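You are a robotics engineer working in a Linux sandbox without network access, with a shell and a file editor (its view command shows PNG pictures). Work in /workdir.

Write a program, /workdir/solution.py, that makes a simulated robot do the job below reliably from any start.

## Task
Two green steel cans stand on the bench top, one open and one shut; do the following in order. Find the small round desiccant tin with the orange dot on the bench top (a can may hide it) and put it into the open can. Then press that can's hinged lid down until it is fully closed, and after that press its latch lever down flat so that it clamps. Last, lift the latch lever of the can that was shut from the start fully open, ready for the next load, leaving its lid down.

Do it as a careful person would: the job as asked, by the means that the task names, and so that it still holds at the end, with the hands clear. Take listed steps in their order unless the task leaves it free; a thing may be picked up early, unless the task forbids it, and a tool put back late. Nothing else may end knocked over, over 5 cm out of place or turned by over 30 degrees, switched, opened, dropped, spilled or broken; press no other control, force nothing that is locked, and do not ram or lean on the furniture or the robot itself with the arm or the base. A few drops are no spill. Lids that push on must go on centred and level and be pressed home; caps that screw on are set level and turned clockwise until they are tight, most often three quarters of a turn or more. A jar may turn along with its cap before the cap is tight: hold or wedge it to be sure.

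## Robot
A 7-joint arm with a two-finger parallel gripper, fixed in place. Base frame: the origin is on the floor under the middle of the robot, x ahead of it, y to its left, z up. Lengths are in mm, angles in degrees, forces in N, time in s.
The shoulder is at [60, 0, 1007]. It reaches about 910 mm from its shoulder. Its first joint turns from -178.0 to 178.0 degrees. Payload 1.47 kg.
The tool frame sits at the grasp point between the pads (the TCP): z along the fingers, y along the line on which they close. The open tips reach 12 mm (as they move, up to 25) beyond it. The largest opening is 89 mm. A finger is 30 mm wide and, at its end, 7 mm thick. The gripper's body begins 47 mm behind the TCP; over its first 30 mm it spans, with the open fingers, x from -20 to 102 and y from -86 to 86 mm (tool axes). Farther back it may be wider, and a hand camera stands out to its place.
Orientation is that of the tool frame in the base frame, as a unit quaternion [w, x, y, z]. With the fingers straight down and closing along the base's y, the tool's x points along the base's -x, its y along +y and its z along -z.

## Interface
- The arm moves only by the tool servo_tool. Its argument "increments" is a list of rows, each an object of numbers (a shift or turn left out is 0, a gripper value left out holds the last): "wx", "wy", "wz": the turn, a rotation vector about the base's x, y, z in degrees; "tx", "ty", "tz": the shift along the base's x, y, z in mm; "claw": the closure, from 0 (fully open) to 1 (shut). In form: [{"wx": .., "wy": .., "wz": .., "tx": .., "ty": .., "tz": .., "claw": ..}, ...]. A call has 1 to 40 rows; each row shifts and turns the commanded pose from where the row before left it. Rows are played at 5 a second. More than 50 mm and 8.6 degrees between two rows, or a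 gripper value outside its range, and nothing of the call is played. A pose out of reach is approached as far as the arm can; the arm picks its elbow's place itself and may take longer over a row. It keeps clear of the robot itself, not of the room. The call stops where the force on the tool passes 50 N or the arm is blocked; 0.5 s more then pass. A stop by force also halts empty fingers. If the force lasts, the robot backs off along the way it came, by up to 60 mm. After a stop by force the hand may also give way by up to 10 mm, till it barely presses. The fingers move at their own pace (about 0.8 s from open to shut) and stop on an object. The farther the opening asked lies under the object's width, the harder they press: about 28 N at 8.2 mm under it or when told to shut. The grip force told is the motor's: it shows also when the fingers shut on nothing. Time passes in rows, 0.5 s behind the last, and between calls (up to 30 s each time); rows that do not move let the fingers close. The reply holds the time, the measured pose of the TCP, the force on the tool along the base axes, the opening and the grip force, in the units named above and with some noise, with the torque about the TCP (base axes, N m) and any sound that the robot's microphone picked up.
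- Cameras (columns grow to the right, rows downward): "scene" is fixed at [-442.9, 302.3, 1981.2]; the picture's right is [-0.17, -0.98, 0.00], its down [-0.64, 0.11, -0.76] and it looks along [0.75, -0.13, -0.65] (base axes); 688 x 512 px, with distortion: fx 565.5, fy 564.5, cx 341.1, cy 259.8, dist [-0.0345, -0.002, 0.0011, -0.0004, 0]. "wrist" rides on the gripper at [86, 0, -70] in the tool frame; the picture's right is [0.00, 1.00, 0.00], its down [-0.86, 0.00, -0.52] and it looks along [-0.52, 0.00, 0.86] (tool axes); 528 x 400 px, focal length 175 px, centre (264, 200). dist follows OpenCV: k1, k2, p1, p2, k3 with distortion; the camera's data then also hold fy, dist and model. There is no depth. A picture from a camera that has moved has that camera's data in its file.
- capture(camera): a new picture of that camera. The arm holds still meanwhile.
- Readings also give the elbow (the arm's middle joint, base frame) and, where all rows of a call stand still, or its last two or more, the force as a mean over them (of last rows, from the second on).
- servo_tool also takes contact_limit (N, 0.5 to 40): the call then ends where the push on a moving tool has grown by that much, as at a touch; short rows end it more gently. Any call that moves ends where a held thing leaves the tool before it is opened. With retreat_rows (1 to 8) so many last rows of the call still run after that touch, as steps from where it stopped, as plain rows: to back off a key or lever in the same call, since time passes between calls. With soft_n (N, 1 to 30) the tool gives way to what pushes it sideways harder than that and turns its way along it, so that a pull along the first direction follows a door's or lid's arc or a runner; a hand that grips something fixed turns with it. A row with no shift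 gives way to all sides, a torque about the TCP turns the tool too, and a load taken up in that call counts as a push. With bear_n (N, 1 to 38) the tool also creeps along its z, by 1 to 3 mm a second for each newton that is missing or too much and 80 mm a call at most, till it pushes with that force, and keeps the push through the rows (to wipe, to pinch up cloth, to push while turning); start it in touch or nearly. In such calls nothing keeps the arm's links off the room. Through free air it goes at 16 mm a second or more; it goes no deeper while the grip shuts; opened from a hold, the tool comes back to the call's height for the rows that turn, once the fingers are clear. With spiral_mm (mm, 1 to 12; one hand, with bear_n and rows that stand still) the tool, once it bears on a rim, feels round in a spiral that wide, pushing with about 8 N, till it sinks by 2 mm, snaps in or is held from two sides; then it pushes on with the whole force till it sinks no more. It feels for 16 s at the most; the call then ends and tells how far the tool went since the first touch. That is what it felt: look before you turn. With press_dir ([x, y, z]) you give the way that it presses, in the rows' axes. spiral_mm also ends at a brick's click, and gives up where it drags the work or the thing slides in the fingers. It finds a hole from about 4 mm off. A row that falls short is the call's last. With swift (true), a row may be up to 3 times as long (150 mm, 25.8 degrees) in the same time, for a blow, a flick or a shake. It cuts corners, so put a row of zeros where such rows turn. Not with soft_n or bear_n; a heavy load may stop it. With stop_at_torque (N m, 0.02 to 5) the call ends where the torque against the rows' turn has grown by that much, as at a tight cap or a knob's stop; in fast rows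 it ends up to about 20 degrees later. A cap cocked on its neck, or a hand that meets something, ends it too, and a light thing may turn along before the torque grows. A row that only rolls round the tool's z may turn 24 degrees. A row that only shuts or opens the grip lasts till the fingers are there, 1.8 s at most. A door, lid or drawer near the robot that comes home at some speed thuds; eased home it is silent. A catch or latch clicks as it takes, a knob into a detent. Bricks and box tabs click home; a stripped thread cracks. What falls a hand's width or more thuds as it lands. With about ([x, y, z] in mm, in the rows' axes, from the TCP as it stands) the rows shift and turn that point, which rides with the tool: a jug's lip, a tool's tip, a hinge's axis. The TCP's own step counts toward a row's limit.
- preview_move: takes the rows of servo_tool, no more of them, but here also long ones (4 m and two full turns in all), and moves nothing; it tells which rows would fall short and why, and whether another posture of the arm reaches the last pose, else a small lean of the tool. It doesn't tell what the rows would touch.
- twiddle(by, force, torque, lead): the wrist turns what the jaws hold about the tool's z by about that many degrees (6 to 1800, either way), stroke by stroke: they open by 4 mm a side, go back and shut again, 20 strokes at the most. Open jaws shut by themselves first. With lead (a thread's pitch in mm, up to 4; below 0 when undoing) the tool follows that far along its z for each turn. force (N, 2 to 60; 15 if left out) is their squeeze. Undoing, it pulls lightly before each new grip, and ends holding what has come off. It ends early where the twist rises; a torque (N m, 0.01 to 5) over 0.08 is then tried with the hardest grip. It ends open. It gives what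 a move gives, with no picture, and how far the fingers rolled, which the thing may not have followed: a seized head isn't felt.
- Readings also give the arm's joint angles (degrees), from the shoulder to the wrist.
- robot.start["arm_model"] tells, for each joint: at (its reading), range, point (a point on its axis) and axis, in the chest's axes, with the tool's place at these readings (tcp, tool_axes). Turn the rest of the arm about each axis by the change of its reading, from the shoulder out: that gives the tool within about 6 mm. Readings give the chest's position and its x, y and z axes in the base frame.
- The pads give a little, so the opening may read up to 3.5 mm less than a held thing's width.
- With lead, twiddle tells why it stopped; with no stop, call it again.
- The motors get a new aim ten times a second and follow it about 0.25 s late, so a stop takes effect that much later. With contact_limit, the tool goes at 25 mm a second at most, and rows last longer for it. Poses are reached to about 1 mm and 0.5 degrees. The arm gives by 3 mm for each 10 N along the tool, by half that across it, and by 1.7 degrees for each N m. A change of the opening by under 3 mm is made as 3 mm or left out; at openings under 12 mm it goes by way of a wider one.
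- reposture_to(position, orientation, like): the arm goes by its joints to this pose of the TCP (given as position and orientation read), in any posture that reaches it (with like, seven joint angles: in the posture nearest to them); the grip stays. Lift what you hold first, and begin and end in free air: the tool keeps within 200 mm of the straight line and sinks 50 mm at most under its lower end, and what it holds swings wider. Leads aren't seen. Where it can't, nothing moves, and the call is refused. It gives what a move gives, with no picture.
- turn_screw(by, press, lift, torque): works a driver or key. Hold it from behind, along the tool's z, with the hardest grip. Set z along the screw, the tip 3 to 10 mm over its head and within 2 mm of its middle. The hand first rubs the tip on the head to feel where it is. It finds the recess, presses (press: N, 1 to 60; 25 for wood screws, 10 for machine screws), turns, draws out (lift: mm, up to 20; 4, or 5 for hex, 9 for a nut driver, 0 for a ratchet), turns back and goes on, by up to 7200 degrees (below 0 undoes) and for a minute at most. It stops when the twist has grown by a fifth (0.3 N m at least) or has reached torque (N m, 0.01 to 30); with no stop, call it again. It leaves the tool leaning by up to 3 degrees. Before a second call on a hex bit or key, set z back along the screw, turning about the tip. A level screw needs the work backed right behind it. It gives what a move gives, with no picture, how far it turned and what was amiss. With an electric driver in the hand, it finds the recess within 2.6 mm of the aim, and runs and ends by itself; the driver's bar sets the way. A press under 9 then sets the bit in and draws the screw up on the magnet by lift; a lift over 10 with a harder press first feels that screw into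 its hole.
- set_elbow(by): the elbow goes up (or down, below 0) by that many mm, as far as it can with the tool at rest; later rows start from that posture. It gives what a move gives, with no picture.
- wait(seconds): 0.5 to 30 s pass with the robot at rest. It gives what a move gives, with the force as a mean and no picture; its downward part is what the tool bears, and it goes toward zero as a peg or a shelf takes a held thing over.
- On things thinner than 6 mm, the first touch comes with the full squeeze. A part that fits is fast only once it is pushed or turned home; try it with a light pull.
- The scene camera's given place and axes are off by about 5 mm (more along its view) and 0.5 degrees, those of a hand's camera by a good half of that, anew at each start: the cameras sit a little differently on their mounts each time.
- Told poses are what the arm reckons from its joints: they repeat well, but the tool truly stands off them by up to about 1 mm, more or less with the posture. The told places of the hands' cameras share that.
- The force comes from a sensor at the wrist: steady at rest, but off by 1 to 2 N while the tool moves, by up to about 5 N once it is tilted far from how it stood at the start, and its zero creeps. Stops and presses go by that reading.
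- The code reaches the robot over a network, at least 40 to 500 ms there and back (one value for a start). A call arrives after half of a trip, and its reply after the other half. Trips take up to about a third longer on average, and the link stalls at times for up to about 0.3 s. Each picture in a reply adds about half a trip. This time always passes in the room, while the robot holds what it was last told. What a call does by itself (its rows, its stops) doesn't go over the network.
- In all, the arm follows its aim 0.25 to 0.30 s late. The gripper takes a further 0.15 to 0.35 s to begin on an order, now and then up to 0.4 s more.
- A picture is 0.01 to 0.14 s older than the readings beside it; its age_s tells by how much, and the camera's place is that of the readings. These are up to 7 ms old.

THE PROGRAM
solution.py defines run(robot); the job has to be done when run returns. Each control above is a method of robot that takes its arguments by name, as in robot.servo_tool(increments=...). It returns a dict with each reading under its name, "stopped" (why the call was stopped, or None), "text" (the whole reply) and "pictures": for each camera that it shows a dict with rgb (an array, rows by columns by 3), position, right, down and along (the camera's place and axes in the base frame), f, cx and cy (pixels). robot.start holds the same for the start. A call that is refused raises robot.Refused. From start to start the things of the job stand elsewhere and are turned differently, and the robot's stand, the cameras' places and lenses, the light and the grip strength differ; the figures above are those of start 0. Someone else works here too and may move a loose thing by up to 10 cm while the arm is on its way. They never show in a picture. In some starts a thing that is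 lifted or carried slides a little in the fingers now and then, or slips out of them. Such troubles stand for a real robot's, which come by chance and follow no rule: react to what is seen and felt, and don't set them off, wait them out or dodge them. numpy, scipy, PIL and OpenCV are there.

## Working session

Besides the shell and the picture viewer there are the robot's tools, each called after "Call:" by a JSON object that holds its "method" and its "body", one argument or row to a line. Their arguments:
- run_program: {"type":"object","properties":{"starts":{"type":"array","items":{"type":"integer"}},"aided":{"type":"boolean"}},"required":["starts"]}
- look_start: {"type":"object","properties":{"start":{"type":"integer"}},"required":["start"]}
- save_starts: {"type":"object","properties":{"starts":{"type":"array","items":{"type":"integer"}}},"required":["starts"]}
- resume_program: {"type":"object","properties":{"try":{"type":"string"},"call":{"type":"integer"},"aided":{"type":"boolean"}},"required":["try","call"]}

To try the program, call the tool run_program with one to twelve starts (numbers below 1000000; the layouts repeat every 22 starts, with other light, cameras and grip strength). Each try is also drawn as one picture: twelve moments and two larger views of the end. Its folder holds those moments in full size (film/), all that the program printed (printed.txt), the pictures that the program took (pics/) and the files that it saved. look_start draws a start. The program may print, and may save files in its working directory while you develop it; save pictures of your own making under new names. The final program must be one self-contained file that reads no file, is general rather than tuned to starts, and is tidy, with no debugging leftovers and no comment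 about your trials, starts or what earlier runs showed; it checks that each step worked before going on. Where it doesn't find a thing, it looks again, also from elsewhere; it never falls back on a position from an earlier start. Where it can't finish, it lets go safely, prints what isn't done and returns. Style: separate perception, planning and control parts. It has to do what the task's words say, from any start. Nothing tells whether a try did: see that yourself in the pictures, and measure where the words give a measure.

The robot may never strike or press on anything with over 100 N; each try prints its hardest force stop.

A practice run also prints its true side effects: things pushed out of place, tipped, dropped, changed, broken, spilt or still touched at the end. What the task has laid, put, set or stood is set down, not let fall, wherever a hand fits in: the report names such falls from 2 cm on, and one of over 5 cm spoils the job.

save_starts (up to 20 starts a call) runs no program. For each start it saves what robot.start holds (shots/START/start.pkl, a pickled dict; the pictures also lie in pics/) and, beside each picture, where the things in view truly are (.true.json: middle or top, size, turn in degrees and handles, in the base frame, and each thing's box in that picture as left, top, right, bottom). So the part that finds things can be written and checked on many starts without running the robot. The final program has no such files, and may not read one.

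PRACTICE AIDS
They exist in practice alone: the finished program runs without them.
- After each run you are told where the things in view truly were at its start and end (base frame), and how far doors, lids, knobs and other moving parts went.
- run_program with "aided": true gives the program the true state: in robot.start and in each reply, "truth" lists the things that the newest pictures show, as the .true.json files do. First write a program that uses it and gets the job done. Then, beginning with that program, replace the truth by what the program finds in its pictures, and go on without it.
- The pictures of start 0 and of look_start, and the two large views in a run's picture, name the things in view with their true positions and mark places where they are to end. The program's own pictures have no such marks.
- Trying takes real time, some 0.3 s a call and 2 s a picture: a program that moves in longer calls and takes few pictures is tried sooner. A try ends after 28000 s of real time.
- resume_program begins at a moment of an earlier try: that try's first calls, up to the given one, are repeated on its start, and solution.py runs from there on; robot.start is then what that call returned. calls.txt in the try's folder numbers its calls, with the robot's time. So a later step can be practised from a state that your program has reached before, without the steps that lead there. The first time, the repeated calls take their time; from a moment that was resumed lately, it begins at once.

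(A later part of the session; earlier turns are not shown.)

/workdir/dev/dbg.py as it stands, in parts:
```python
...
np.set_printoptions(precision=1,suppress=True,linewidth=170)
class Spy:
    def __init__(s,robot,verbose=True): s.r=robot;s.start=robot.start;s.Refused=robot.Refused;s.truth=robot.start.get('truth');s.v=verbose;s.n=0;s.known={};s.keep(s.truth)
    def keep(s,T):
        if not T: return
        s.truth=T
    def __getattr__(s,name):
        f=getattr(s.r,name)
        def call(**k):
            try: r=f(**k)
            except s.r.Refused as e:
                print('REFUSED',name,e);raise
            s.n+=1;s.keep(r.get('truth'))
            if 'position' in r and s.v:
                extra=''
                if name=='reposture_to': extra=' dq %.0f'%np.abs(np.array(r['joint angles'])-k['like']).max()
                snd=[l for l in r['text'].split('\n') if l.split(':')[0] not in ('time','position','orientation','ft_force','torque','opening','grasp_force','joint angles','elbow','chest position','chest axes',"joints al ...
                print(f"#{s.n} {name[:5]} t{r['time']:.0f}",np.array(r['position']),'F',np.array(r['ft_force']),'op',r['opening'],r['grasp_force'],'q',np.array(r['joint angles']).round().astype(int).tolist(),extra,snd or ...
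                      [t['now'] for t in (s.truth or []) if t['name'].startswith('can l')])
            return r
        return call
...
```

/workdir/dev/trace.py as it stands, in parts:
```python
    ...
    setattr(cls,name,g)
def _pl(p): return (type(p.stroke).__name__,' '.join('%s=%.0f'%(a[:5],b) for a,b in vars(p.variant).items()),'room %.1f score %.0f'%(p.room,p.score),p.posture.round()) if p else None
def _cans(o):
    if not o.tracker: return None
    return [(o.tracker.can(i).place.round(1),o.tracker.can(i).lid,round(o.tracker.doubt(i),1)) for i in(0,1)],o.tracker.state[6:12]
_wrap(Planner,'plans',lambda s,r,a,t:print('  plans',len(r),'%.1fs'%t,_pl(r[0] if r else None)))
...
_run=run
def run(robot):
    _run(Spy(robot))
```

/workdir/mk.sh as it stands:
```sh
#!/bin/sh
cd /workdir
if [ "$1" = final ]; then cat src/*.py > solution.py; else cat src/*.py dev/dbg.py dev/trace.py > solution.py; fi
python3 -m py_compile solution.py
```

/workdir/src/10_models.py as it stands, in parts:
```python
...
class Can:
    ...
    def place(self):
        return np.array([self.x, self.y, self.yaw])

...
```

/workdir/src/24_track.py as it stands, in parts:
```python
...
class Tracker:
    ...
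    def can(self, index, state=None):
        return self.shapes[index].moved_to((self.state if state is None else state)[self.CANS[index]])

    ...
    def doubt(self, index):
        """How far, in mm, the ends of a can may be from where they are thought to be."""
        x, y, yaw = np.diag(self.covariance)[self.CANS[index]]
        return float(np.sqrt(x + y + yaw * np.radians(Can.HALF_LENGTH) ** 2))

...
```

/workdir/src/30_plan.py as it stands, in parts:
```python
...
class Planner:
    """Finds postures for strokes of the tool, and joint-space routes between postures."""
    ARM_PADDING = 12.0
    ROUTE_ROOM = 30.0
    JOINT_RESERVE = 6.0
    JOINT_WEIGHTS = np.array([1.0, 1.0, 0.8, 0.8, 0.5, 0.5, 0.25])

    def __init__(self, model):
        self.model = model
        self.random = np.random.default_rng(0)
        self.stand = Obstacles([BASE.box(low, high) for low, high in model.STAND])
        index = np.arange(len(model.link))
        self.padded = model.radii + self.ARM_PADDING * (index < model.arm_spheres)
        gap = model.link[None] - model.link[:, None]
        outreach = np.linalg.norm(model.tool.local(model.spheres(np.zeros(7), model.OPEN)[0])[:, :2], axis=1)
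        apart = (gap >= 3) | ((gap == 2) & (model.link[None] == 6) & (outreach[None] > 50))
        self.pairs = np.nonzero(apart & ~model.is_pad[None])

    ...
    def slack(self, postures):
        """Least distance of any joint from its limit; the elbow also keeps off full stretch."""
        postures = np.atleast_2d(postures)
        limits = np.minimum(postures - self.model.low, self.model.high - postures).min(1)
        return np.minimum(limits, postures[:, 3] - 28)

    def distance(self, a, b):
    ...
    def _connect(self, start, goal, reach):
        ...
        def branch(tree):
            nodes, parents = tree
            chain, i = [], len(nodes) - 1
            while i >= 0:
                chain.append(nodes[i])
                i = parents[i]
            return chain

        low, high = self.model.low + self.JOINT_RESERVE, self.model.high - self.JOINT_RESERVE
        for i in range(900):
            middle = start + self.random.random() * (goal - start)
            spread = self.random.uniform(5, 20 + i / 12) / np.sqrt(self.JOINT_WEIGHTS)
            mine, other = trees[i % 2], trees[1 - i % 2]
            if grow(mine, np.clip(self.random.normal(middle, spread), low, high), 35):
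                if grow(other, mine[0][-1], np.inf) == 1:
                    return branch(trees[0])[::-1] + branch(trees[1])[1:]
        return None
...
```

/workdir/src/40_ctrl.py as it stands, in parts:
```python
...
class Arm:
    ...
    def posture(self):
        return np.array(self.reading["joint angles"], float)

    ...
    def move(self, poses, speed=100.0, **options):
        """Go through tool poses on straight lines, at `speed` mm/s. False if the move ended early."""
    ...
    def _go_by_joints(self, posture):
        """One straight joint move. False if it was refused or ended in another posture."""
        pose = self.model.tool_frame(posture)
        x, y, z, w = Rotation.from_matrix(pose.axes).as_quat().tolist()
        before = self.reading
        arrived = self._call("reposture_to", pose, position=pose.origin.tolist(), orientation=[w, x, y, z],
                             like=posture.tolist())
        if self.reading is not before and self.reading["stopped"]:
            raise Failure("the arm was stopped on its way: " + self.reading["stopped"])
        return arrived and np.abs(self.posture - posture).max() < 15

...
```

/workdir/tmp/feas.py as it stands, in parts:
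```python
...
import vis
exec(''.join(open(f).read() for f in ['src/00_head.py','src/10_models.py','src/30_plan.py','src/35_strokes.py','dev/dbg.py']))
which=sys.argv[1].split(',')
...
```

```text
#1 repos t0 [ 418.3  -16.9 1249.1] F [0. 0. 0.] op 88.9 0.0 q [34, -39, -40, 110, 19, 83, -66]  dq 0  [103.0, 70.0, -0.0]
  find_cans 3.9s 2 ([(array([524.3, 209.1, -63.4]), 103.0, 4.4), (array([ 369.1,  580.9, -135. ]), 0.0, 5.4)], array([ 0.7,  1. , -1.4, -0.2,  0.3,  0.2]))
  follow 1.3s  ([(array([524.3, 209.3, -63.4]), 103.0, 4.3), (array([ 369.1,  581.4, -135. ]), 0.0, 5.3)], array([ 0.7,  0.8, -1.4, -0.2,  0.3,  0.2]))
  follow 1.3s  ([(array([524.4, 209.5, -63.4]), 103.0, 4.3), (array([ 369.1,  581.8, -135. ]), 0.0, 5.2)], array([ 0.7,  0.8, -1.4, -0.2,  0.3,  0.2]))
  find_tin True [728.  -16.1 894. ]
  plans 423 0.3s ('PickTin', 'headi=177 lean=0', 'room 33.4 score 72', array([ 15.,  48., -34.,  51.,  25.,  87.,  -9.]))
#6 servo t0 [ 418.3  -16.9 1249.1] F [0. 0. 0.] op 72.0 0.0 q [34, -39, -40, 110, 19, 83, -66]   [103.0, 70.0, -0.0]
#7 repos t0 [727.9 -16.1 974.3] F [0. 0. 0.] op 72.0 0.0 q [15, 48, -34, 51, 25, 87, -9]  dq 0  [103.0, 70.0, -0.0]
  follow 1.0s  ([(array([524.5, 209.8, -63.4]), 103.0, 4.2), (array([ 369. ,  582.3, -135. ]), 0.0, 5.1)], array([ 0.8,  0.8, -1.5, -0.2,  0.3,  0.3]))
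  find_tin True [727.8 -15.9 894. ]
  adjust ('PickTin', 'headi=177 lean=-0', 'room 33.4 score 80', array([ 15.,  48., -34.,  50.,  25.,  87.,  -8.]))
#10 servo t0 [727.8 -15.9 974.3] F [0. 0. 0.] op 72.0 0.0 q [15, 48, -34, 50, 25, 87, -8]   [103.0, 70.0, -0.0]
#11 servo t0 [727.8 -15.9 904.3] F [0. 0. 0.] op 72.0 0.0 q [18, 49, -34, 62, 26, 76, -10]   [103.0, 70.0, -0.0]
#12 servo t0 [727.8 -15.9 904.3] F [0. 0. 0.] op 0.0 0.0 q [18, 49, -34, 62, 26, 76, -10]   [103.0, 70.0, -0.0]
#13 servo t0 [727.8 -15.9 904.3] F [0. 0. 0.] op 72.0 0.0 q [18, 49, -34, 62, 26, 76, -10]   [103.0, 70.0, -0.0]
While putting the tin into the open can: the fingers missed the tin
#14 servo t0 [727.8 -15.9 974.3] F [0. 0. 0.] op 72.0 0.0 q [15, 48, -34, 50, 25, 87, -8]   [103.0, 70.0, -0.0]
  follow 1.0s  ([(array([524.6, 210. , -63.4]), 103.0, 4.2), (array([ 368.9,  582.7, -135. ]), 0.0, 5.0)], array([ 0.8,  0.8, -1.5, -0.2,  0.4,  0.3]))
  find_tin True [727.6 -15.7 894. ]
  plans 438 0.3s ('PickTin', 'headi=-180 lean=-0', 'room 33.4 score 80', array([ 14.,  48., -32.,  50.,  23.,  87., -11.]))
#17 repos t0 [727.6 -15.7 974.3] F [0. 0. 0.] op 72.0 0.0 q [14, 48, -32, 50, 23, 87, -11]  dq 0  [103.0, 70.0, -0.0]
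  follow 1.1s  ([(array([524.6, 210.1, -63.3]), 103.0, 4.2), (array([ 368.8,  582.9, -135. ]), 0.0, 5.0)], array([ 0.8,  0.8, -1.5, -0.2,  0.4,  0.3]))
  find_tin True [727.5 -15.5 894. ]
  adjust ('PickTin', 'headi=-180 lean=-0', 'room 33.4 score 80', array([ 14.,  48., -32.,  51.,  23.,  87., -11.]))
#20 servo t0 [727.5 -15.5 974.3] F [0. 0. 0.] op 72.0 0.0 q [14, 48, -32, 51, 23, 87, -11]   [103.0, 70.0, -0.0]
#21 servo t0 [727.5 -15.5 904.3] F [0. 0. 0.] op 72.0 0.0 q [17, 48, -32, 63, 24, 75, -12]   [103.0, 70.0, -0.0]
#22 servo t0 [727.5 -15.5 904.3] F [0. 0. 0.] op 0.0 0.0 q [17, 48, -32, 63, 24, 75, -12]   [103.0, 70.0, -0.0]
#23 servo t0 [727.5 -15.5 904.3] F [0. 0. 0.] op 72.0 0.0 q [17, 48, -32, 63, 24, 75, -12]   [103.0, 70.0, -0.0]
While putting the tin into the open can: the fingers missed the tin
#24 servo t0 [727.5 -15.5 974.3] F [0. 0. 0.] op 72.0 0.0 q [14, 48, -32, 51, 23, 87, -11]   [103.0, 70.0, -0.0]
  follow 1.2s  ([(array([524.6, 210.2, -63.3]), 103.0, 4.2), (array([ 368.8,  583.1, -135. ]), 0.0, 5.0)], array([ 0.8,  0.8, -1.6, -0.2,  0.4,  0.3]))
  find_tin True [727.4 -15.4 894. ]
  plans 428 0.3s ('PickTin', 'headi=-174 lean=0', 'room 33.4 score 80', array([ 13.,  47., -30.,  51.,  22.,  86., -16.]))
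#27 repos t0 [727.2 -15.5 974.4] F [0. 0. 0.] op 72.0 0.0 q [13, 47, -30, 51, 22, 86, -16]  dq 0  [103.0, 70.0, -0.0]
  follow 1.2s  ([(array([524.6, 210.3, -63.3]), 103.0, 4.1), (array([ 368.7,  583.3, -135. ]), 0.0, 4.9)], array([ 0.8,  0.8, -1.6, -0.2,  0.4,  0.3]))
  find_tin True [727.4 -15.3 894. ]
  adjust ('PickTin', 'headi=-174 lean=0', 'room 33.4 score 80', array([ 13.,  47., -30.,  51.,  22.,  86., -16.]))
#30 servo t0 [727.3 -15.3 974.3] F [0. 0. 0.] op 72.0 0.0 q [13, 47, -30, 51, 22, 86, -16]   [103.0, 70.0, -0.0]
#31 servo t0 [727.4 -15.3 904.3] F [0. 0. 0.] op 72.0 0.0 q [16, 47, -30, 63, 23, 75, -17]   [103.0, 70.0, -0.0]
#32 servo t0 [727.4 -15.3 904.3] F [0. 0. 0.] op 0.0 0.0 q [16, 47, -30, 63, 23, 75, -17]   [103.0, 70.0, -0.0]
#33 servo t0 [727.4 -15.3 904.3] F [0. 0. 0.] op 72.0 0.0 q [16, 47, -30, 63, 23, 75, -17]   [103.0, 70.0, -0.0]
While putting the tin into the open can: the fingers missed the tin
#34 servo t0 [727.3 -15.3 974.3] F [0. 0. 0.] op 72.0 0.0 q [13, 47, -30, 51, 22, 86, -16]   [103.0, 70.0, -0.0]
  follow 1.1s  ([(array([524.6, 210.3, -63.4]), 103.0, 4.1), (array([ 368.7,  583.4, -135. ]), 0.0, 4.9)], array([ 0.8,  0.8, -1.6, -0.1,  0.4,  0.3]))
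  find_tin True [727.3 -15.2 894. ]
  plans 416 0.3s ('PickTin', 'headi=180 lean=0', 'room 33.4 score 80', array([ 13.,  47., -30.,  51.,  22.,  86., -10.]))
#37 repos t0 [727.3 -15.2 974.3] F [0. 0. 0.] op 72.0 0.0 q [13, 47, -30, 51, 22, 86, -10]  dq 0  [103.0, 70.0, -0.0]
  follow 1.2s  ([(array([524.6, 210.4, -63.4]), 103.0, 4.1), (array([ 368.7,  583.6, -135. ]), 0.0, 4.9)], array([ 0.8,  0.8, -1.6, -0.1,  0.4,  0.3]))
  find_tin True [727.3 -15.2 894. ]
  adjust ('PickTin', 'headi=180 lean=0', 'room 33.4 score 80', array([ 13.,  47., -30.,  51.,  22.,  86., -10.]))
#40 servo t0 [727.2 -15.2 974.3] F [0. 0. 0.] op 72.0 0.0 q [13, 47, -30, 51, 22, 86, -10]   [103.0, 70.0, -0.0]
#41 servo t0 [727.3 -15.2 904.3] F [0. 0. 0.] op 72.0 0.0 q [16, 47, -30, 63, 22, 75, -12]   [103.0, 70.0, -0.0]
#42 servo t0 [727.3 -15.2 904.3] F [0. 0. 0.] op 0.0 0.0 q [16, 47, -30, 63, 22, 75, -12]   [103.0, 70.0, -0.0]
#43 servo t0 [727.3 -15.2 904.3] F [0. 0. 0.] op 72.0 0.0 q [16, 47, -30, 63, 22, 75, -12]   [103.0, 70.0, -0.0]
While putting the tin into the open can: the fingers missed the tin
#44 servo t0 [727.2 -15.2 974.3] F [0. 0. 0.] op 72.0 0.0 q [13, 47, -30, 51, 22, 86, -10]   [103.0, 70.0, -0.0]
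  follow 1.2s  ([(array([524.6, 210.5, -63.4]), 103.0, 4.1), (array([ 368.7,  583.7, -135. ]), 0.0, 4.9)], array([ 0.8,  0.8, -1.6, -0.1,  0.4,  0.3]))
```

Call:
{"method": "run_program", "body": {
  "starts": [13,0]
}}

```text
start 13: the program ran to its end; ended at 168 s after 90 calls; force stops 0; side effects: none; picture: runs/013_start13/film.png
truly, at the start (base frame, mm): orange-dot desiccant tin middle [727.0, -16.0, 887.0], turned -131.0 degrees; waiting unmarked steel can top [522.0, 209.0, 883.0], turned -153.0 degrees; can lid middle [437.0, 380.0, 1209.0], turned to 103.0 degrees (shut 0.0, open 103.0); can latch middle [422.0, 408.0, 1401.0], turned to 70.0 degrees (shut 0.0, open 70.0); can latch middle [255.0, 467.0, 1022.0], turned to -0.0 degrees (shut 0.0, open 70.0); waiting unmarked steel can middle [524.0, 205.0, 971.0], turned -153.0 degrees
truly, at the end (base frame, mm): can lid middle [523.0, 208.0, 1066.0], turned to -0.0 degrees (shut 0.0, open 103.0); can latch middle [593.0, 67.0, 1022.0], turned to -0.0 degrees (shut 0.0, open 70.0); can latch middle [230.0, 440.0, 1052.0], turned to 68.0 degrees (shut 0.0, open 70.0); can lid middle [367.0, 578.0, 1066.0], turned to -0.0 degrees (shut 0.0, open 103.0); lot 2210 steel can middle [365.0, 576.0, 971.0], turned 135.0 degrees
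truly, parts that move: can lid turns from 0 (shut) to 103 (open) degrees: 103 at the start, -0 to 103 on the way, -0 at the end; can latch turns from 0 (shut) to 70 (open) degrees: 70 at the start, 70 to 70 on the way, 70 at the end; can latch turns from 0 (shut) to 70 (open) degrees: -0 at the start, -0 to 0.1 on the way, 0.1 at the end; right bench drawer slides from 0 (shut) to 360 (open) mm: 0 at the start, 0 to 0 on the way, 0 at the end; can lid turns from 0 (shut) to 103 (open) degrees: 103 at the start, -0 to 103 on the way, -0 at the end; can lid turns from 0 (shut) to 103 (open) degrees: -0 at the start, -0 to -0 on the way, -0 at the end; can latch turns from 0 (shut) to 70 (open) degrees: 69 at the start, 69 to 69 on the way, 69 at the end; can latch turns from 0 (shut) to 70 (open) degrees: 50 at the start, -0 to 50 on the way, -0 at the end
', 'room 104.9 score 77', array([  37.,   17.,  -24.,   60.,   54.,  103., -119.]))
#72 repos t138 [ 477.4  361.3 1267.3] F [-0.7  0.5  0.1] op 88.3 0.0 q [37, 18, -22, 59, 54, 104, -119]  dq 1  []
  follow 0.9s  ([(array([521.1, 211.3, -63.1]), 0.0, 0.8), (array([ 365.3,  581.2, -134.4]), 0.0, 1.0)], array([ 1.6, -1.2, -2. , -0.2,  0.4,  0.1]))
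  plans 269 0.5s ('LiftLever', 'lean=60 roll=0', 'room 18.0 score 69', array([ 56., -30.,  16., 152., -87.,  17., 107.]))
#75 servo t141 [ 478.4  360.2 1266.3] F [0.2 0.  0. ] op 79.7 0.0 q [37, 17, -23, 59, 54, 103, -119]  ['mean force: [0.09, -0.06, -0.11]'] []
#76 repos t144 [ 440.2  383.1 1192.3] F [0.2 0.  0.1] op 79.7 0.0 q [45, -8, 0, 99, -1, 61, -16]  dq 1  []
#77 repos t147 [ 164.8  477.6 1168.8] F [ 0.4 -0.1  0.2] op 79.7 0.2 q [53, -34, 24, 140, -54, 16, 86]  dq 2  []
#78 repos t149 [ 209.7  421.9 1020.7] F [0.2 0.  0.3] op 79.7 0.1 q [55, -30, 16, 152, -87, 16, 106]  dq 1  []
  follow 1.0s  ([(array([522.5, 208.3, -63.2]), 0.0, 0.8), (array([ 367. ,  580.7, -134.4]), 0.0, 0.9)], array([ 1.4, -1.2, -2. , -0.2,  0.4,  0.1]))
  adjust ('LiftLever', 'lean=60 roll=0', 'room 18.0 score 80', array([ 55., -30.,  17., 152., -87.,  16., 106.]))
#81 servo t151 [ 211.2  421.8 1021.1] F [ 0.1 -0.2  0.1] op 79.7 0.0 q [55, -30, 16, 152, -87, 16, 106]   []
#82 servo t154 [242.2 452.8 995.6] F [ 0.3  0.  -0.3] op 79.7 0.1 q [52, -17, 17, 145, -105, 17, 121]   []
#83 servo t156 [241.2 453.4 996.2] F [-0.7  2.8  0. ] op 55.9 21.9 q [52, -18, 17, 144, -104, 17, 121]  ['mean force: [-0.36, 1.23, 0.01]'] []
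#84 servo t162 [ 207.6  418.3 1065.1] F [-0.7  0.6 -2.8] op 55.9 21.7 q [78, 2, -11, 96, 5, 92, 22]   []
#85 servo t163 [ 207.9  418.2 1066.2] F [ 0.2  0.  -0.2] op 79.7 0.1 q [78, 2, -11, 96, 5, 92, 22]  ['mean force: [-0.07, 0.23, -1.09]'] []
#86 servo t165 [ 213.3  423.1 1100.2] F [ 0.2  0.2 -0.2] op 79.7 0.1 q [77, 5, -11, 88, 5, 98, 22]   []
  plans 291 0.3s ('Look', 'dista=197 eleva=65 azimu=-234 roll=-37 dip=27', 'room 83.8 score 79', array([ 88.,   1.,  -1.,  86., -18., 108.,  10.]))
#87 servo t166 [ 213.3  423.  1100.3] F [ 0.2  0.  -0.2] op 88.3 0.1 q [77, 5, -11, 88, 5, 98, 22]  ['mean force: [0.11, -0.02, -0.2]'] []
#88 repos t168 [ 164.   399.3 1148.1] F [ 0.1  0.  -0.1] op 88.3 0.0 q [87, 1, 0, 86, -17, 108, 10]  dq 1  []
  follow 0.9s  ([(array([522.3, 208.5, -63.2]), 0.0, 0.9), (array([ 365.9,  580. , -134.3]), 0.0, 1.0)], array([ 1.4, -1.1, -2.1, -0.2,  0.4,  0.1]))
  angle 1 lever 68.0
The job is done.

start 0: the program ran to its end; ended at 239 s after 132 calls; force stops 0; side effects: none; picture: runs/013_start0/film.png
truly, at the start (base frame, mm): orange-dot desiccant tin middle [778.0, 181.0, 887.0], turned -72.0 degrees; can lid middle [323.0, 163.0, 1209.0], turned to 103.0 degrees (shut 0.0, open 103.0); can latch middle [304.0, 138.0, 1401.0], turned to 70.0 degrees (shut 0.0, open 70.0); can latch middle [255.0, 538.0, 1022.0], turned to -0.0 degrees (shut 0.0, open 70.0); waiting unmarked steel can middle [440.0, 319.0, 971.0], turned -37.0 degrees
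truly, at the end (base frame, mm): can lid middle [438.0, 317.0, 1066.0], turned to -0.0 degrees (shut 0.0, open 103.0); can latch middle [533.0, 443.0, 1022.0], turned to -0.0 degrees (shut 0.0, open 70.0); can latch middle [229.0, 513.0, 1052.0], turned to 67.8 degrees (shut 0.0, open 70.0); can lid middle [366.0, 650.0, 1066.0], turned to -0.0 degrees (shut 0.0, open 103.0); lot 2210 steel can middle [365.0, 648.0, 971.0], turned 135.0 degrees; waiting unmarked steel can middle [440.0, 319.0, 971.0], turned -37.0 degrees
truly, parts that move: can lid turns from 0 (shut) to 103 (open) degrees: 103 at the start, -0 to 103 on the way, -0 at the end; can latch turns from 0 (shut) to 70 (open) degrees: 70 at the start, 70 to 70 on the way, 70 at the end; can latch turns from 0 (shut) to 70 (open) degrees: -0 at the start, -0 to 0.1 on the way, 0.1 at the end; can lid turns from 0 (shut) to 103 (open) degrees: 103 at the start, -0 to 103 on the way, -0 at the end; can lid turns from 0 (shut) to 103 (open) degrees: -0 at the start, -0 to -0 on the way, -0 at the end; right bench drawer slides from 0 (shut) to 360 (open) mm: 0 at the start, 0 to 0 on the way, 0 at the end; can latch turns from 0 (shut) to 70 (open) degrees: 69.1 at the start, 69.1 to 69.1 on the way, 69.1 at the end; can latch turns from 0 (shut) to 70 (open) degrees: 44.3 at the start, -0 to 44.3 on the way, -0 at the end
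.6] op 88.8 0.0 q [23, 31, 8, 52, 56, 96, -107]  dq 4  []
  follow 0.8s  ([(array([436.6, 315.1,  53.2]), 0.0, 1.1), (array([ 367.4,  651.8, -134.9]), 0.0, 0.8)], array([ 3.2, -1.4, -0.9, -0.2, -0.1, -0.1]))
  plans 276 0.5s ('LiftLever', 'lean=60 roll=180', 'room 18.0 score 70', array([ 40., -16.,  35., 139., -87.,  19., -69.]))
#78 servo t204 [ 472.7  464.1 1233.6] F [-0.2  0.1 -0.5] op 80.0 0.0 q [23, 31, 8, 52, 56, 96, -107]  ['mean force: [-0.28, -0.02, -0.58]'] []
#79 repos t207 [ 431.6  465.5 1179.1] F [-0.1 -0.2 -0.5] op 80.0 0.0 q [34, 10, 16, 77, 8, 73, -94]  dq 1  []
#80 repos t209 [ 338.2  489.5 1251.5] F [-0.1 -0.1 -0.2] op 80.0 0.0 q [43, -11, 25, 104, -40, 49, -81]  dq 1  []
#81 repos t211 [ 203.6  522.8 1084.7] F [ 0.  -0.4 -0.3] op 80.0 0.1 q [45, -16, 32, 132, -73, 24, -81]  dq 0  []
#82 repos t213 [ 211.2  494.  1020.3] F [-0.1 -0.1 -0.4] op 80.0 0.0 q [42, -16, 33, 139, -88, 20, -69]  dq 2  []
  follow 0.8s  ([(array([437.1, 313.9,  53.1]), 0.0, 1.1), (array([ 369.2,  653. , -134.9]), 0.0, 0.7)], array([ 3.4, -1.5, -1. , -0.2, -0.1, -0.1]))
  adjust ('LiftLever', 'lean=60 roll=180', 'room 18.0 score 80', array([ 42., -16.,  33., 139., -87.,  20., -70.]))
#85 servo t217 [ 212.5  495.  1020.6] F [-0.4 -0.2 -0.5] op 80.0 0.0 q [42, -16, 33, 139, -88, 20, -69]   []
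#86 servo t220 [243.1 526.6 995.7] F [ 0.  -0.3 -0.2] op 80.0 0.0 q [40, -4, 34, 132, -100, 24, -62]   []
#87 servo t222 [243.3 526.2 995.9] F [-1.   0.  -0.1] op 55.6 27.9 q [40, -4, 34, 132, -100, 24, -61]  ['mean force: [0.14, -0.5, -0.25]'] []
#88 servo t228 [ 207.6  491.2 1064.7] F [-1.4 -4.2 -2.3] op 56.0 27.7 q [52, 18, 23, 78, -1, 96, -150]   []
#89 servo t230 [ 207.5  491.3 1064.4] F [ 0.1  0.2 -0.6] op 79.6 0.0 q [52, 18, 24, 78, -1, 96, -150]  ['mean force: [0.29, -0.07, -1.26]'] []
#90 servo t232 [ 214.4  497.1 1100. ] F [-0.1  0.2 -0.4] op 79.6 0.1 q [53, 22, 24, 67, -2, 103, -149]   []
  plans 264 0.2s ('Look', 'dista=218 eleva=64 azimu=-211 roll=-90 dip=14', 'room 74.6 score 78', array([ 58.,  19.,  26.,  63., -16., 103., -69.]))
#91 servo t234 [ 214.4  497.1 1099.8] F [ 0.   0.1 -0.3] op 88.4 0.1 q [53, 22, 24, 67, -2, 103, -149]  ['mean force: [0.1, 0.14, -0.36]'] []
#92 repos t237 [ 221.3  503.4 1158.8] F [ 0.4  0.  -0.3] op 88.4 0.0 q [60, 19, 23, 62, -15, 104, -70]  dq 3  []
  follow 0.8s  ([(array([437.4, 314.6,  53.2]), 0.0, 0.9), (array([ 368.7,  651.7, -134.8]), 0.0, 0.8)], array([ 3.3, -1.5, -1.1, -0.2, -0.1, -0.1]))
  angle 1 lever 68.0
The job is done.
```

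View /workdir/runs/013_start0/film.png

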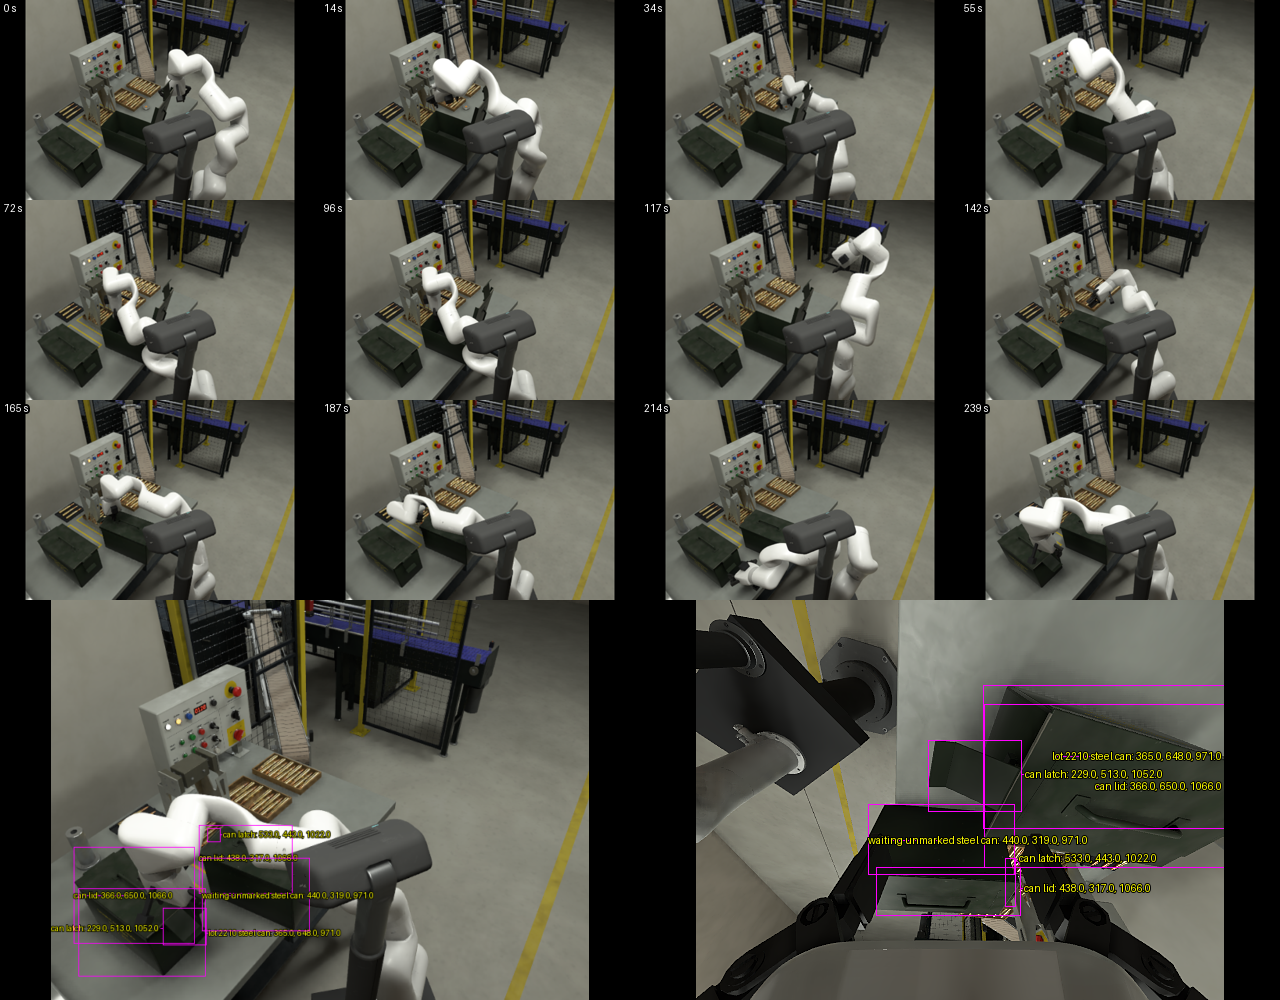

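```bash
cd /workdir && sed 's/array//g; s/\[.mean force[^]]*\].\]//' runs/013_start0/printed.txt | cut -c1-165 | head -100
```

```text
  find_cans 0.9s 2 ([(([439. , 314.3,  53.2]), 103.0, 4.9), (([ 368.4,  650. , -134.9]), 0.0, 6.0)], ([ 0.1,  1.2, -2. , -0.2, -0. , -0.1]))
  find_tin True [781.8 179.2 894. ]
  plans 214 0.4s ('Look', 'dista=363 eleva=82 azimu=158 roll=55 dip=14', 'room 52.7 score 47', ([ 42.,  -6.,  16.,  68., -19., 103.,  38.]))
#1 repos t4 [ 539.7 -131.7 1384. ] F [0.1 0.1 0. ] op 88.8 0.2 q [58, -17, -48, 73, -36, 82, -104]  dq 3  []
#2 repos t6 [ 493.8  142.5 1415.1] F [-0.1 -0.2  0.2] op 88.8 0.0 q [58, -10, -20, 67, -33, 89, -45]  dq 2  []
#3 repos t9 [ 342.3  314.6 1329. ] F [-0.2  0.1 -0.1] op 88.8 0.1 q [43, -6, 15, 68, -19, 103, 38]  dq 1  []
  find_cans 1.5s 2 ([(([437.3, 316.6,  53.2]), 103.0, 1.1), (([ 367.4,  652.1, -134.9]), 0.0, 2.5)], ([ 2.9, -1. , -1.3, -0.2, -0. , -0.2]))
  follow 0.9s  ([(([437.3, 316.7,  53.2]), 103.0, 1.1), (([ 367.6,  652.2, -134.9]), 0.0, 2.4)], ([ 3.1, -1.2, -1.1, -0.2, -0.1, -0.1]))
  follow 0.9s  ([(([437.4, 316.8,  53.2]), 103.0, 1.1), (([ 367.8,  652.4, -134.9]), 0.0, 2.3)], ([ 3.2, -1.4, -1. , -0.2, -0.1, -0.1]))
  find_tin True [778.2 182.8 894. ]
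  plans 217 0.2s ('PickTin', 'headi=-163 lean=12', 'room 19.9 score 65', ([ -2.,  51.,  37.,  49., -29.,  74.,   8.]))
#8 servo t18 [ 342.8  314.3 1329.1] F [-0.1  0.2  0. ] op 72.0 0.1 q [43, -6, 15, 68, -19, 103, 38]   []
#9 repos t20 [ 530.7  -47.2 1377. ] F [ 0.2  0.3 -0.2] op 72.0 0.1 q [18, 2, -7, 56, -32, 100, 40]  dq 10  []
#10 repos t22 [ 649.8 -185.7 1185.4] F [0.1 0.5 0. ] op 72.0 0.1 q [-4, 23, -6, 58, -21, 87, 28]  dq 1  []
#11 repos t24 [752.4  81.1 999.1] F [ 0.   0.1 -0.4] op 72.0 0.1 q [-3, 46, 24, 49, -23, 81, 6]  dq 1  []
#12 repos t26 [763.2 177.9 977.3] F [ 0.   0.1 -0.1] op 72.0 0.0 q [-1, 51, 34, 48, -28, 74, 7]  dq 2  []
  follow 0.7s  ([(([437.4, 316.7,  53.1]), 103.0, 1.3), (([ 368.5,  652.5, -135. ]), 0.0, 1.8)], ([ 3.3, -1.6, -0.8, -0.2, -0.1, -0. ]))
  find_tin True [778.6 180.7 894. ]
  adjust ('PickTin', 'headi=-163 lean=12', 'room 18.9 score 72', ([ -2.,  51.,  35.,  48., -28.,  74.,   6.]))
#15 servo t30 [763.9 175.7 975.9] F [-0.4  0.   0. ] op 72.0 0.1 q [-2, 51, 34, 49, -28, 74, 7]   []
#16 servo t34 [778.  180.2 907.7] F [-0.1  0.   0.1] op 72.0 0.0 q [-1, 56, 32, 51, -29, 67, 7]   []
#17 servo t37 [778.  180.4 908.1] F [0.4 0.4 2.1] op 52.0 27.5 q [-1, 56, 32, 51, -29, 67, 7]   []
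#18 servo t39 [768.7 177.4 956.3] F [-0.1  0.1 -0.6] op 52.0 27.8 q [-1, 52, 33, 49, -27, 72, 6]   []
  plans 130 0.3s ('PlaceTin', 'along=46 end=0 side=1 slant=29 pitch=2', 'room 9.0 score 59', ([  82.,   55., -105.,   57.,   63.,  121.,  110.]))
  route 6 2.1s
#19 repos t43 [ 772.9  -56.5 1301.5] F [-0.6  0.  -1.2] op 52.0 27.8 q [-5, 34, 12, 35, -25, 70, -10]  dq 1  []
#20 repos t46 [ 536.7  101.7 1690.2] F [-0.7  0.1 -0.6] op 52.0 28.2 q [5, 12, 13, 24, -8, 54, -35]  dq 7  []
REFUSED reposture_to it found no way there; nothing moved
REFUSED reposture_to it found no way there; nothing moved
#21 repos t53 [ 520.2  205.7 1552.3] F [-0.3 -0.1 -0.3] op 52.0 27.1 q [52, 15, -29, 23, -15, 84, 35]  dq 22  []
#22 repos t55 [ 484.9  306.8 1463. ] F [ 0.5  0.4 -0.9] op 52.0 28.5 q [70, 21, -38, 26, -19, 95, 34]  dq 16  []
#23 repos t57 [ 490.7  288.8 1399.7] F [-0.5  0.2 -0.1] op 52.0 27.7 q [84, 34, -69, 33, -20, 101, 53]  dq 2  []
REFUSED reposture_to it found no way there; nothing moved
REFUSED reposture_to it found no way there; nothing moved
REFUSED reposture_to it found no way there; nothing moved
REFUSED reposture_to it found no way there; nothing moved
REFUSED reposture_to it found no way there; nothing moved
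REFUSED reposture_to it found no way there; nothing moved
REFUSED reposture_to it found no way there; nothing moved
REFUSED reposture_to it found no way there; nothing moved
REFUSED reposture_to it found no way there; nothing moved
REFUSED reposture_to it found no way there; nothing moved
REFUSED reposture_to it found no way there; nothing moved
REFUSED reposture_to it found no way there; nothing moved
REFUSED reposture_to it found no way there; nothing moved
REFUSED reposture_to it found no way there; nothing moved
REFUSED reposture_to it found no way there; nothing moved
REFUSED reposture_to it found no way there; nothing moved
REFUSED reposture_to it found no way there; nothing moved
REFUSED reposture_to it found no way there; nothing moved
REFUSED reposture_to it found no way there; nothing moved
REFUSED reposture_to it found no way there; nothing moved
#24 repos t70 [ 496.1  321.5 1220.3] F [ 0.1  0.4 -0.1] op 52.0 27.5 q [81, 44, -84, 43, 20, 111, 89]  dq 4  []
#25 repos t72 [ 478.8  371.8 1137. ] F [-0.3 -0.1 -0.4] op 52.0 28.0 q [81, 51, -97, 55, 58, 117, 113]  dq 4  []
  follow 0.9s  ([(([437.4, 316.3,  53.1]), 103.0, 1.0), (([ 367.3,  651.8, -134.9]), 0.0, 1.1)], ([ 3.4, -1.5, -0.7, -0.2, -0.1, -0.1]))
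  adjust ('PlaceTin', 'along=66 end=0 side=1 slant=30 pitch=1', 'room 8.8 score 70', ([ 79.,  51., -96.,  53.,  59., 118., 114.]))
#28 servo t76 [ 480.2  373.1 1137.5] F [-0.2  0.1 -0.6] op 52.0 27.8 q [79, 51, -96, 52, 59, 118, 114]   []
#29 servo t85 [478.2 370.  937.3] F [-0.6  0.1 -0.3] op 52.0 27.6 q [98, 67, -96, 92, 65, 95, 102]   []
#30 servo t88 [477.7 369.2 915.9] F [-0.1  0.4  0.5] op 52.0 27.6 q [99, 68, -94, 94, 66, 93, 101]  ["stopped in row 10: the force on the tool changed by as much as 
#31 servo t90 [477.7 369.2 915.9] F [-0.4  0.3  0. ] op 57.6 0.1 q [99, 68, -94, 94, 66, 93, 101]   []
#32 servo t95 [ 480.   374.1 1137.6] F [-0.2  0.2 -0.1] op 57.6 0.0 q [79, 50, -95, 53, 58, 117, 114]   []
  follow 0.9s  ([(([436.9, 315.9,  53.1]), 103.0, 0.9), (([ 367.1,  651.7, -134.9]), 0.0, 1.1)], ([ 3.4, -1.3, -0.8, -0.2, -0.1, -0.1]))
  find_tin True [478.3 374.1 894. ]
  plans 244 1.0s ('LowerLid', 'side=-1 camer=-1 radiu=272 first=-1 last=-25 tilt=10', 'room 11.7 score 61', ([  -8.,   23.,  -17.,   71.,   97.,  158., -103.]))
#35 servo t100 [ 480.   374.  1137.3] F [-0.4  0.2 -0.1] op 61.6 0.0 q [79, 50, -95, 53, 58, 117, 114]   []
  route 4 2.1s
#36 repos t104 [ 246.9  511.3 1430.9] F [-0.7  0.4 -0.4] op 61.6 0.0 q [84, 29, -83, 15, 67, 105, 46]  dq 6  []
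#37 repos t107 [ 506.4  133.9 1502.7] F [-0.5  0.  -0.1] op 61.6 0.0 q [50, 12, -78, 34, 56, 101, -8]  dq 4  []
#38 repos t109 [ 503.6  -36.3 1387.9] F [ 0.1 -0.1 -0.5] op 61.6 0.0 q [33, 9, -77, 53, 58, 115, 21]  dq 2  []
REFUSED reposture_to it found no way there; nothing moved
REFUSED reposture_to it found no way there; nothing moved
REFUSED reposture_to it found no way there; nothing moved
REFUSED reposture_to it found no way there; nothing moved
REFUSED reposture_to it found no way there; nothing moved
REFUSED reposture_to it found no way there; nothing moved
REFUSED reposture_to it found no way there; nothing moved
REFUSED reposture_to it found no way there; nothing moved
REFUSED reposture_to it found no way there; nothing moved
REFUSED reposture_to it found no way there; nothing moved
REFUSED reposture_to it found no way there; nothing moved
REFUSED reposture_to it found no way there; nothing moved
REFUSED reposture_to it found no way there; nothing moved
REFUSED reposture_to it found no way there; nothing moved
REFUSED reposture_to it found no way there; nothing moved
REFUSED reposture_to it found no way there; nothing moved
While closing that can's lid: no way was found for the arm
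  plans 276 1.1s ('LowerLid', 'side=-1 camer=1 radiu=220 first=-0 last=-16 tilt=21', 'room 12.4 score 62', ([ 21.,  21., -56.,  89.,  93., 157.,  62.]))
#39 repos t121 [ 425.2   69.2 1274.7] F [-0.7  0.5 -0.6] op 61.6 0.1 q [19, 20, -52, 89, 91, 156, 62]  dq 4  []
  follow 0.9s  ([(([436.7, 315.8,  53.2]), 103.0, 0.8), (([ 367. ,  651.7, -135. ]), 0.0, 1.2)], ([ 3.4, -1.1, -0.7, -0.2, -0.1, -0.1]))
  adjust ('LowerLid', 'side=-1 camer=1 radiu=221 first=0 last=-16 tilt=21', 'room 12.4 score 66', ([ 18.,  20., -52.,  89.,  91., 156.,  62.]))
#42 servo t124 [ 425.3   69.2 1275.6] F [-0.5  0.3 -0.5] op 61.6 0.0 q [19, 20, -52, 89, 91, 156, 62]   []
#43 servo t128 [ 377.6  105.  1274.8] F [-0.5  0.3 -0.4] op 61.6 0.1 q [29, 4, -51, 103, 79, 144, 59]   []
#44 servo t130 [ 377.6  104.8 1275.1] F [-0.7  0.4 -0.5] op 35.6 0.0 q [29, 4, -51, 103, 79, 145, 59]   []
#45 servo t136 [ 544.2  319.  1097. ] F [ 0.4 -2.8 -5.1] op 36.8 2.5 q [35, 41, -44, 69, 87, 123, 146]   []
#46 servo t139 [ 569.7  299.8 1099. ] F [-0.6  0.5 -0.5] op 35.6 0.1 q [28, 47, -42, 59, 90, 126, 150]  ['heard: thud'] []
#47 servo t141 [ 586.3  286.9 1113.7] F [-0.8  0.4 -0.5] op 35.6 0.1 q [22, 51, -39, 48, 93, 128, 155]   []
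  angle 0 lid 0.0
  plans 251 0.4s ('Look', 'dista=301 eleva=54 azimu=-62 roll=-102 dip=20', 'room 179.8 score 75', ([  9.,  13.,  11.,  51.,  26., 116.,  82.]))
#50 servo t145 [ 586.3  287.  1113.6] F [-0.6  0.4 -0.6] op 88.8 0.1 q [22, 51, -39, 49, 93, 128, 155]   []
#51 repos t147 [ 457.5  246.9 1284.1] F [-0.5  0.1 -0.5] op 88.4 0.1 q [9, 13, 10, 51, 26, 115, 81]  dq 1  []
```

```bash
cd /workdir && cat > dev/sub.py <<'EOF'
def sub(p,*pairs):
    s=open('/workdir/'+p).read()
    for a,b in pairs:
        assert s.count(a)==1,(p,a,s.count(a))
        s=s.replace(a,b)
    open('/workdir/'+p,'w').write(s)
EOF
python3 - <<'EOF'
exec(open('dev/sub.py').read())
sub('src/30_plan.py',
("""        index = np.arange(len(model.link))
""","""        self.low, self.high = model.low.copy(), model.high
        self.low[3] = self.LEAST_BEND
        index = np.arange(len(model.link))
"""),
("    JOINT_RESERVE = 6.0\n","    JOINT_RESERVE, LEAST_BEND = 6.0, 28.0\n"),
("""        postures = np.atleast_2d(postures)
        limits = np.minimum(postures - self.model.low, self.model.high - postures).min(1)
        return np.minimum(limits, postures[:, 3] - 28)
""","""        return np.minimum(postures - self.low, self.high - postures).min(-1)
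"""),
("low, high = self.model.low + self.JOINT_RESERVE, self.model.high - self.JOINT_RESERVE","low, high = self.low + self.JOINT_RESERVE, self.high - self.JOINT_RESERVE"))
sub('src/40_ctrl.py',
('''        """One straight joint move. False if it was refused or ended in another posture."""
''','''        """One straight joint move, halved where it is refused. False if it ended in another posture."""
'''),
("""        if self.reading is not before and self.reading["stopped"]:
""","""        if self.reading is before:
            middle = (self.posture + posture) / 2
            return np.abs(posture - middle).max() > 5 and self._go_by_joints(middle) and self._go_by_joints(posture)
        if self.reading["stopped"]:
"""))
s=open('dev/dbg.py').read()
s=s.replace("print('REFUSED',name,e);raise","log('REFUSED',name,e,np.array(k.get('like',[])).round());s.bad+=1;raise").replace("print(f\"#{s.n}","log(f\"#{s.n}").replace("s.n=0;","s.n=0;s.bad=0;")
s=s.replace("class Spy:","""import builtins as _b
def log(*a):
    with open('trace.txt','a') as f: _b.print(*a,file=f)
class Spy:""").replace("'chest axes',","'chest axes','mean force',")
s=s.replace("snd=[l for l in","snd=[l[:60] for l in")
open('dev/dbg.py','w').write(s)
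s=open('dev/trace.py').read()
s=s.replace("print(","log(").replace("    _run(Spy(robot))","    spy=Spy(robot);_run(spy);print('refused',spy.bad)\ndef print(*a): _b.print(*a);log(*a)")
s=s.replace("return [(o.tracker.can(i).place.round(1),o.tracker.can(i).lid,round(o.tracker.doubt(i),1)) for i in(0,1)],o.tracker.state[6:12]","return ' '.join('%s lid %.0f +-%.1f'%(o.tracker.can(i).place,o.tracker.can(i).lid,o.tracker.doubt(i)) for i in(0,1))+' cam %s'%o.tracker.state[6:9]")
s=s.replace("return (type(p.stroke).__name__,' '.join('%s=%.0f'%(a[:5],b) for a,b in vars(p.variant).items()),'room %.1f score %.0f'%(p.room,p.score),p.posture.round()) if p else None","return ' '.join((type(p.stroke).__name__,' '.join('%s=%.0f'%(a[:5],b) for a,b in vars(p.variant).items()),'room %.1f score %.0f'%(p.room,p.score),str(p.posture.round().astype(int).tolist()))) if p else None")
open('dev/trace.py','w').write(s)
EOF
./mk.sh; sed 's/array//g; s/\[.mean force[^]]*\].\]//' runs/013_start0/printed.txt | cut -c1-165 | sed -n '101,135p'
```

```text
  angle 0 lid 0.0
  follow 1.0s  ([(([436.8, 315.3,  53.2]), 0.0, 0.8), (([ 367.6,  652. , -135. ]), 0.0, 1.0)], ([ 3.3, -1.2, -0.7, -0.2, -0.1, -0.1]))
  plans 284 0.1s ('PressLid', 'headi=-161 lean=4', 'room 19.9 score 75', ([ 32.,  30.,  20.,  49., -12., 100.,  28.]))
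#54 servo t152 [ 457.3  246.9 1284.5] F [-0.6  0.  -0.4] op 0.0 21.3 q [9, 13, 10, 51, 26, 116, 82]   []
#55 repos t154 [ 499.5  401.1 1148.5] F [-0.5  0.1  0.1] op 0.0 21.8 q [33, 30, 18, 48, -11, 100, 28]  dq 2  []
  follow 0.9s  ([(([436.8, 314.7,  53.1]), 0.0, 0.7), (([ 367.2,  652.1, -134.9]), 0.0, 0.9)], ([ 3.3, -1.3, -0.9, -0.2, -0.1, -0.1]))
  adjust ('PressLid', 'headi=-162 lean=4', 'room 20.0 score 78', ([ 33.,  30.,  18.,  48., -11., 100.,  29.]))
#58 servo t158 [ 499.7  399.8 1148.9] F [-0.4  0.2 -0.2] op 0.0 21.4 q [33, 30, 18, 48, -11, 100, 29]   []
#59 servo t160 [ 499.7  399.9 1123.9] F [-0.3  0.1 -0.3] op 0.0 21.6 q [31, 26, 19, 58, -10, 93, 29]   []
#60 servo t165 [ 500.2  399.3 1093. ] F [-0.4 -0.2  0.5] op 0.0 22.3 q [30, 23, 19, 68, -9, 87, 29]  ["stopped in row 15: the force on the tool changed by as much as
#61 servo t168 [ 499.8  400.7 1147.7] F [-0.7  0.1 -0.3] op 0.0 21.0 q [33, 30, 18, 48, -11, 100, 29]   []
  plans 241 1.3s ('PressLeverFromSide', 'swing=92 lean=46 roll=105 rock=11 radiu=37 acros=15 side=1 flip=180', 'room 12.5 score 46', ([ 52.,  36.,  11.,  53., -54., 
#62 servo t172 [ 499.7  400.7 1147.5] F [-0.2  0.2 -0.4] op 88.8 0.1 q [33, 30, 18, 48, -11, 100, 29]   []
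#63 repos t174 [ 539.9  393.9 1218.7] F [-0.3 -0.2 -0.6] op 88.8 0.2 q [48, 26, 10, 52, -44, 94, 23]  dq 1  []
#64 repos t175 [ 557.2  459.3 1139.1] F [-0.2  0.1 -0.5] op 88.8 0.0 q [53, 36, 9, 53, -53, 87, 26]  dq 2  []
  follow 0.7s  ([(([436.2, 314.7,  53.2]), 0.0, 0.9), (([ 367.4,  652. , -134.9]), 0.0, 1.2)], ([ 3.3, -1.3, -0.8, -0.2, -0.1, -0.1]))
  adjust ('PressLeverFromSide', 'swing=92 lean=45 roll=107 rock=11 radiu=37 acros=15 side=1 flip=180', 'room 12.4 score 48', ([ 53.,  36.,   9.,  52., -51.,  88.,  2
#67 servo t179 [ 557.5  459.4 1140. ] F [-0.4  0.1 -0.3] op 88.8 0.0 q [53, 37, 9, 50, -51, 88, 25]   []
#68 servo t183 [ 546.4  444.8 1071.3] F [ 0.   0.4 -0.3] op 88.8 0.0 q [52, 36, 9, 61, -50, 88, 26]   []
#69 servo t185 [ 542.8  440.3 1070.4] F [ 0.6  1.5 -0.4] op 88.8 0.1 q [52, 35, 9, 62, -50, 88, 26]  ['heard: click', "stopped in row 7: the force on the tool change
#70 servo t187 [ 531.7  454.1 1099.7] F [-0.2  0.  -0.4] op 88.8 0.1 q [55, 39, 9, 51, -50, 95, 21]   []
  plans 137 0.2s ('Look', 'dista=262 eleva=57 azimu=-50 roll=180 dip=18', 'room 41.4 score 75', ([ 28.,  31., -11.,  50.,  41.,  96., -12.]))
#71 repos t190 [ 488.1  455.1 1166. ] F [ 0.2  0.3 -0.1] op 88.8 0.0 q [46, 31, 4, 44, -5, 95, 6]  dq 1  []
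#72 repos t193 [ 569.1  367.7 1165.3] F [ 0.  -0.1 -0.6] op 88.8 0.1 q [27, 31, -9, 50, 40, 95, -11]  dq 2  []
  follow 0.8s  ([(([436.1, 314.2,  53.2]), 0.0, 0.9), (([ 367.2,  652.1, -134.9]), 0.0, 1.0)], ([ 3.3, -1.3, -0.8, -0.2, -0.1, -0.1]))
  angle 0 lever 0.0
  plans 216 0.3s ('Look', 'dista=361 eleva=48 azimu=-68 roll=61 dip=12', 'room 76.5 score 78', ([  25.,   31.,    4.,   51.,   58.,   98., -107.]))
#75 repos t199 [ 472.7  464.1 1233.7] F [-0.2 -0.1 -0.6] op 88.8 0.0 q [23, 31, 8, 52, 56, 96, -107]  dq 4  []
  follow 0.8s  ([(([436.6, 315.1,  53.2]), 0.0, 1.1), (([ 367.4,  651.8, -134.9]), 0.0, 0.8)], ([ 3.2, -1.4, -0.9, -0.2, -0.1, -0.1]))
  plans 276 0.5s ('LiftLever', 'lean=60 roll=180', 'room 18.0 score 70', ([ 40., -16.,  35., 139., -87.,  19., -69.]))
#78 servo t204 [ 472.7  464.1 1233.6] F [-0.2  0.1 -0.5] op 80.0 0.0 q [23, 31, 8, 52, 56, 96, -107]   []
#79 repos t207 [ 431.6  465.5 1179.1] F [-0.1 -0.2 -0.5] op 80.0 0.0 q [34, 10, 16, 77, 8, 73, -94]  dq 1  []
#80 repos t209 [ 338.2  489.5 1251.5] F [-0.1 -0.1 -0.2] op 80.0 0.0 q [43, -11, 25, 104, -40, 49, -81]  dq 1  []
#81 repos t211 [ 203.6  522.8 1084.7] F [ 0.  -0.4 -0.3] op 80.0 0.1 q [45, -16, 32, 132, -73, 24, -81]  dq 0  []
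#82 repos t213 [ 211.2  494.  1020.3] F [-0.1 -0.1 -0.4] op 80.0 0.0 q [42, -16, 33, 139, -88, 20, -69]  dq 2  []
```

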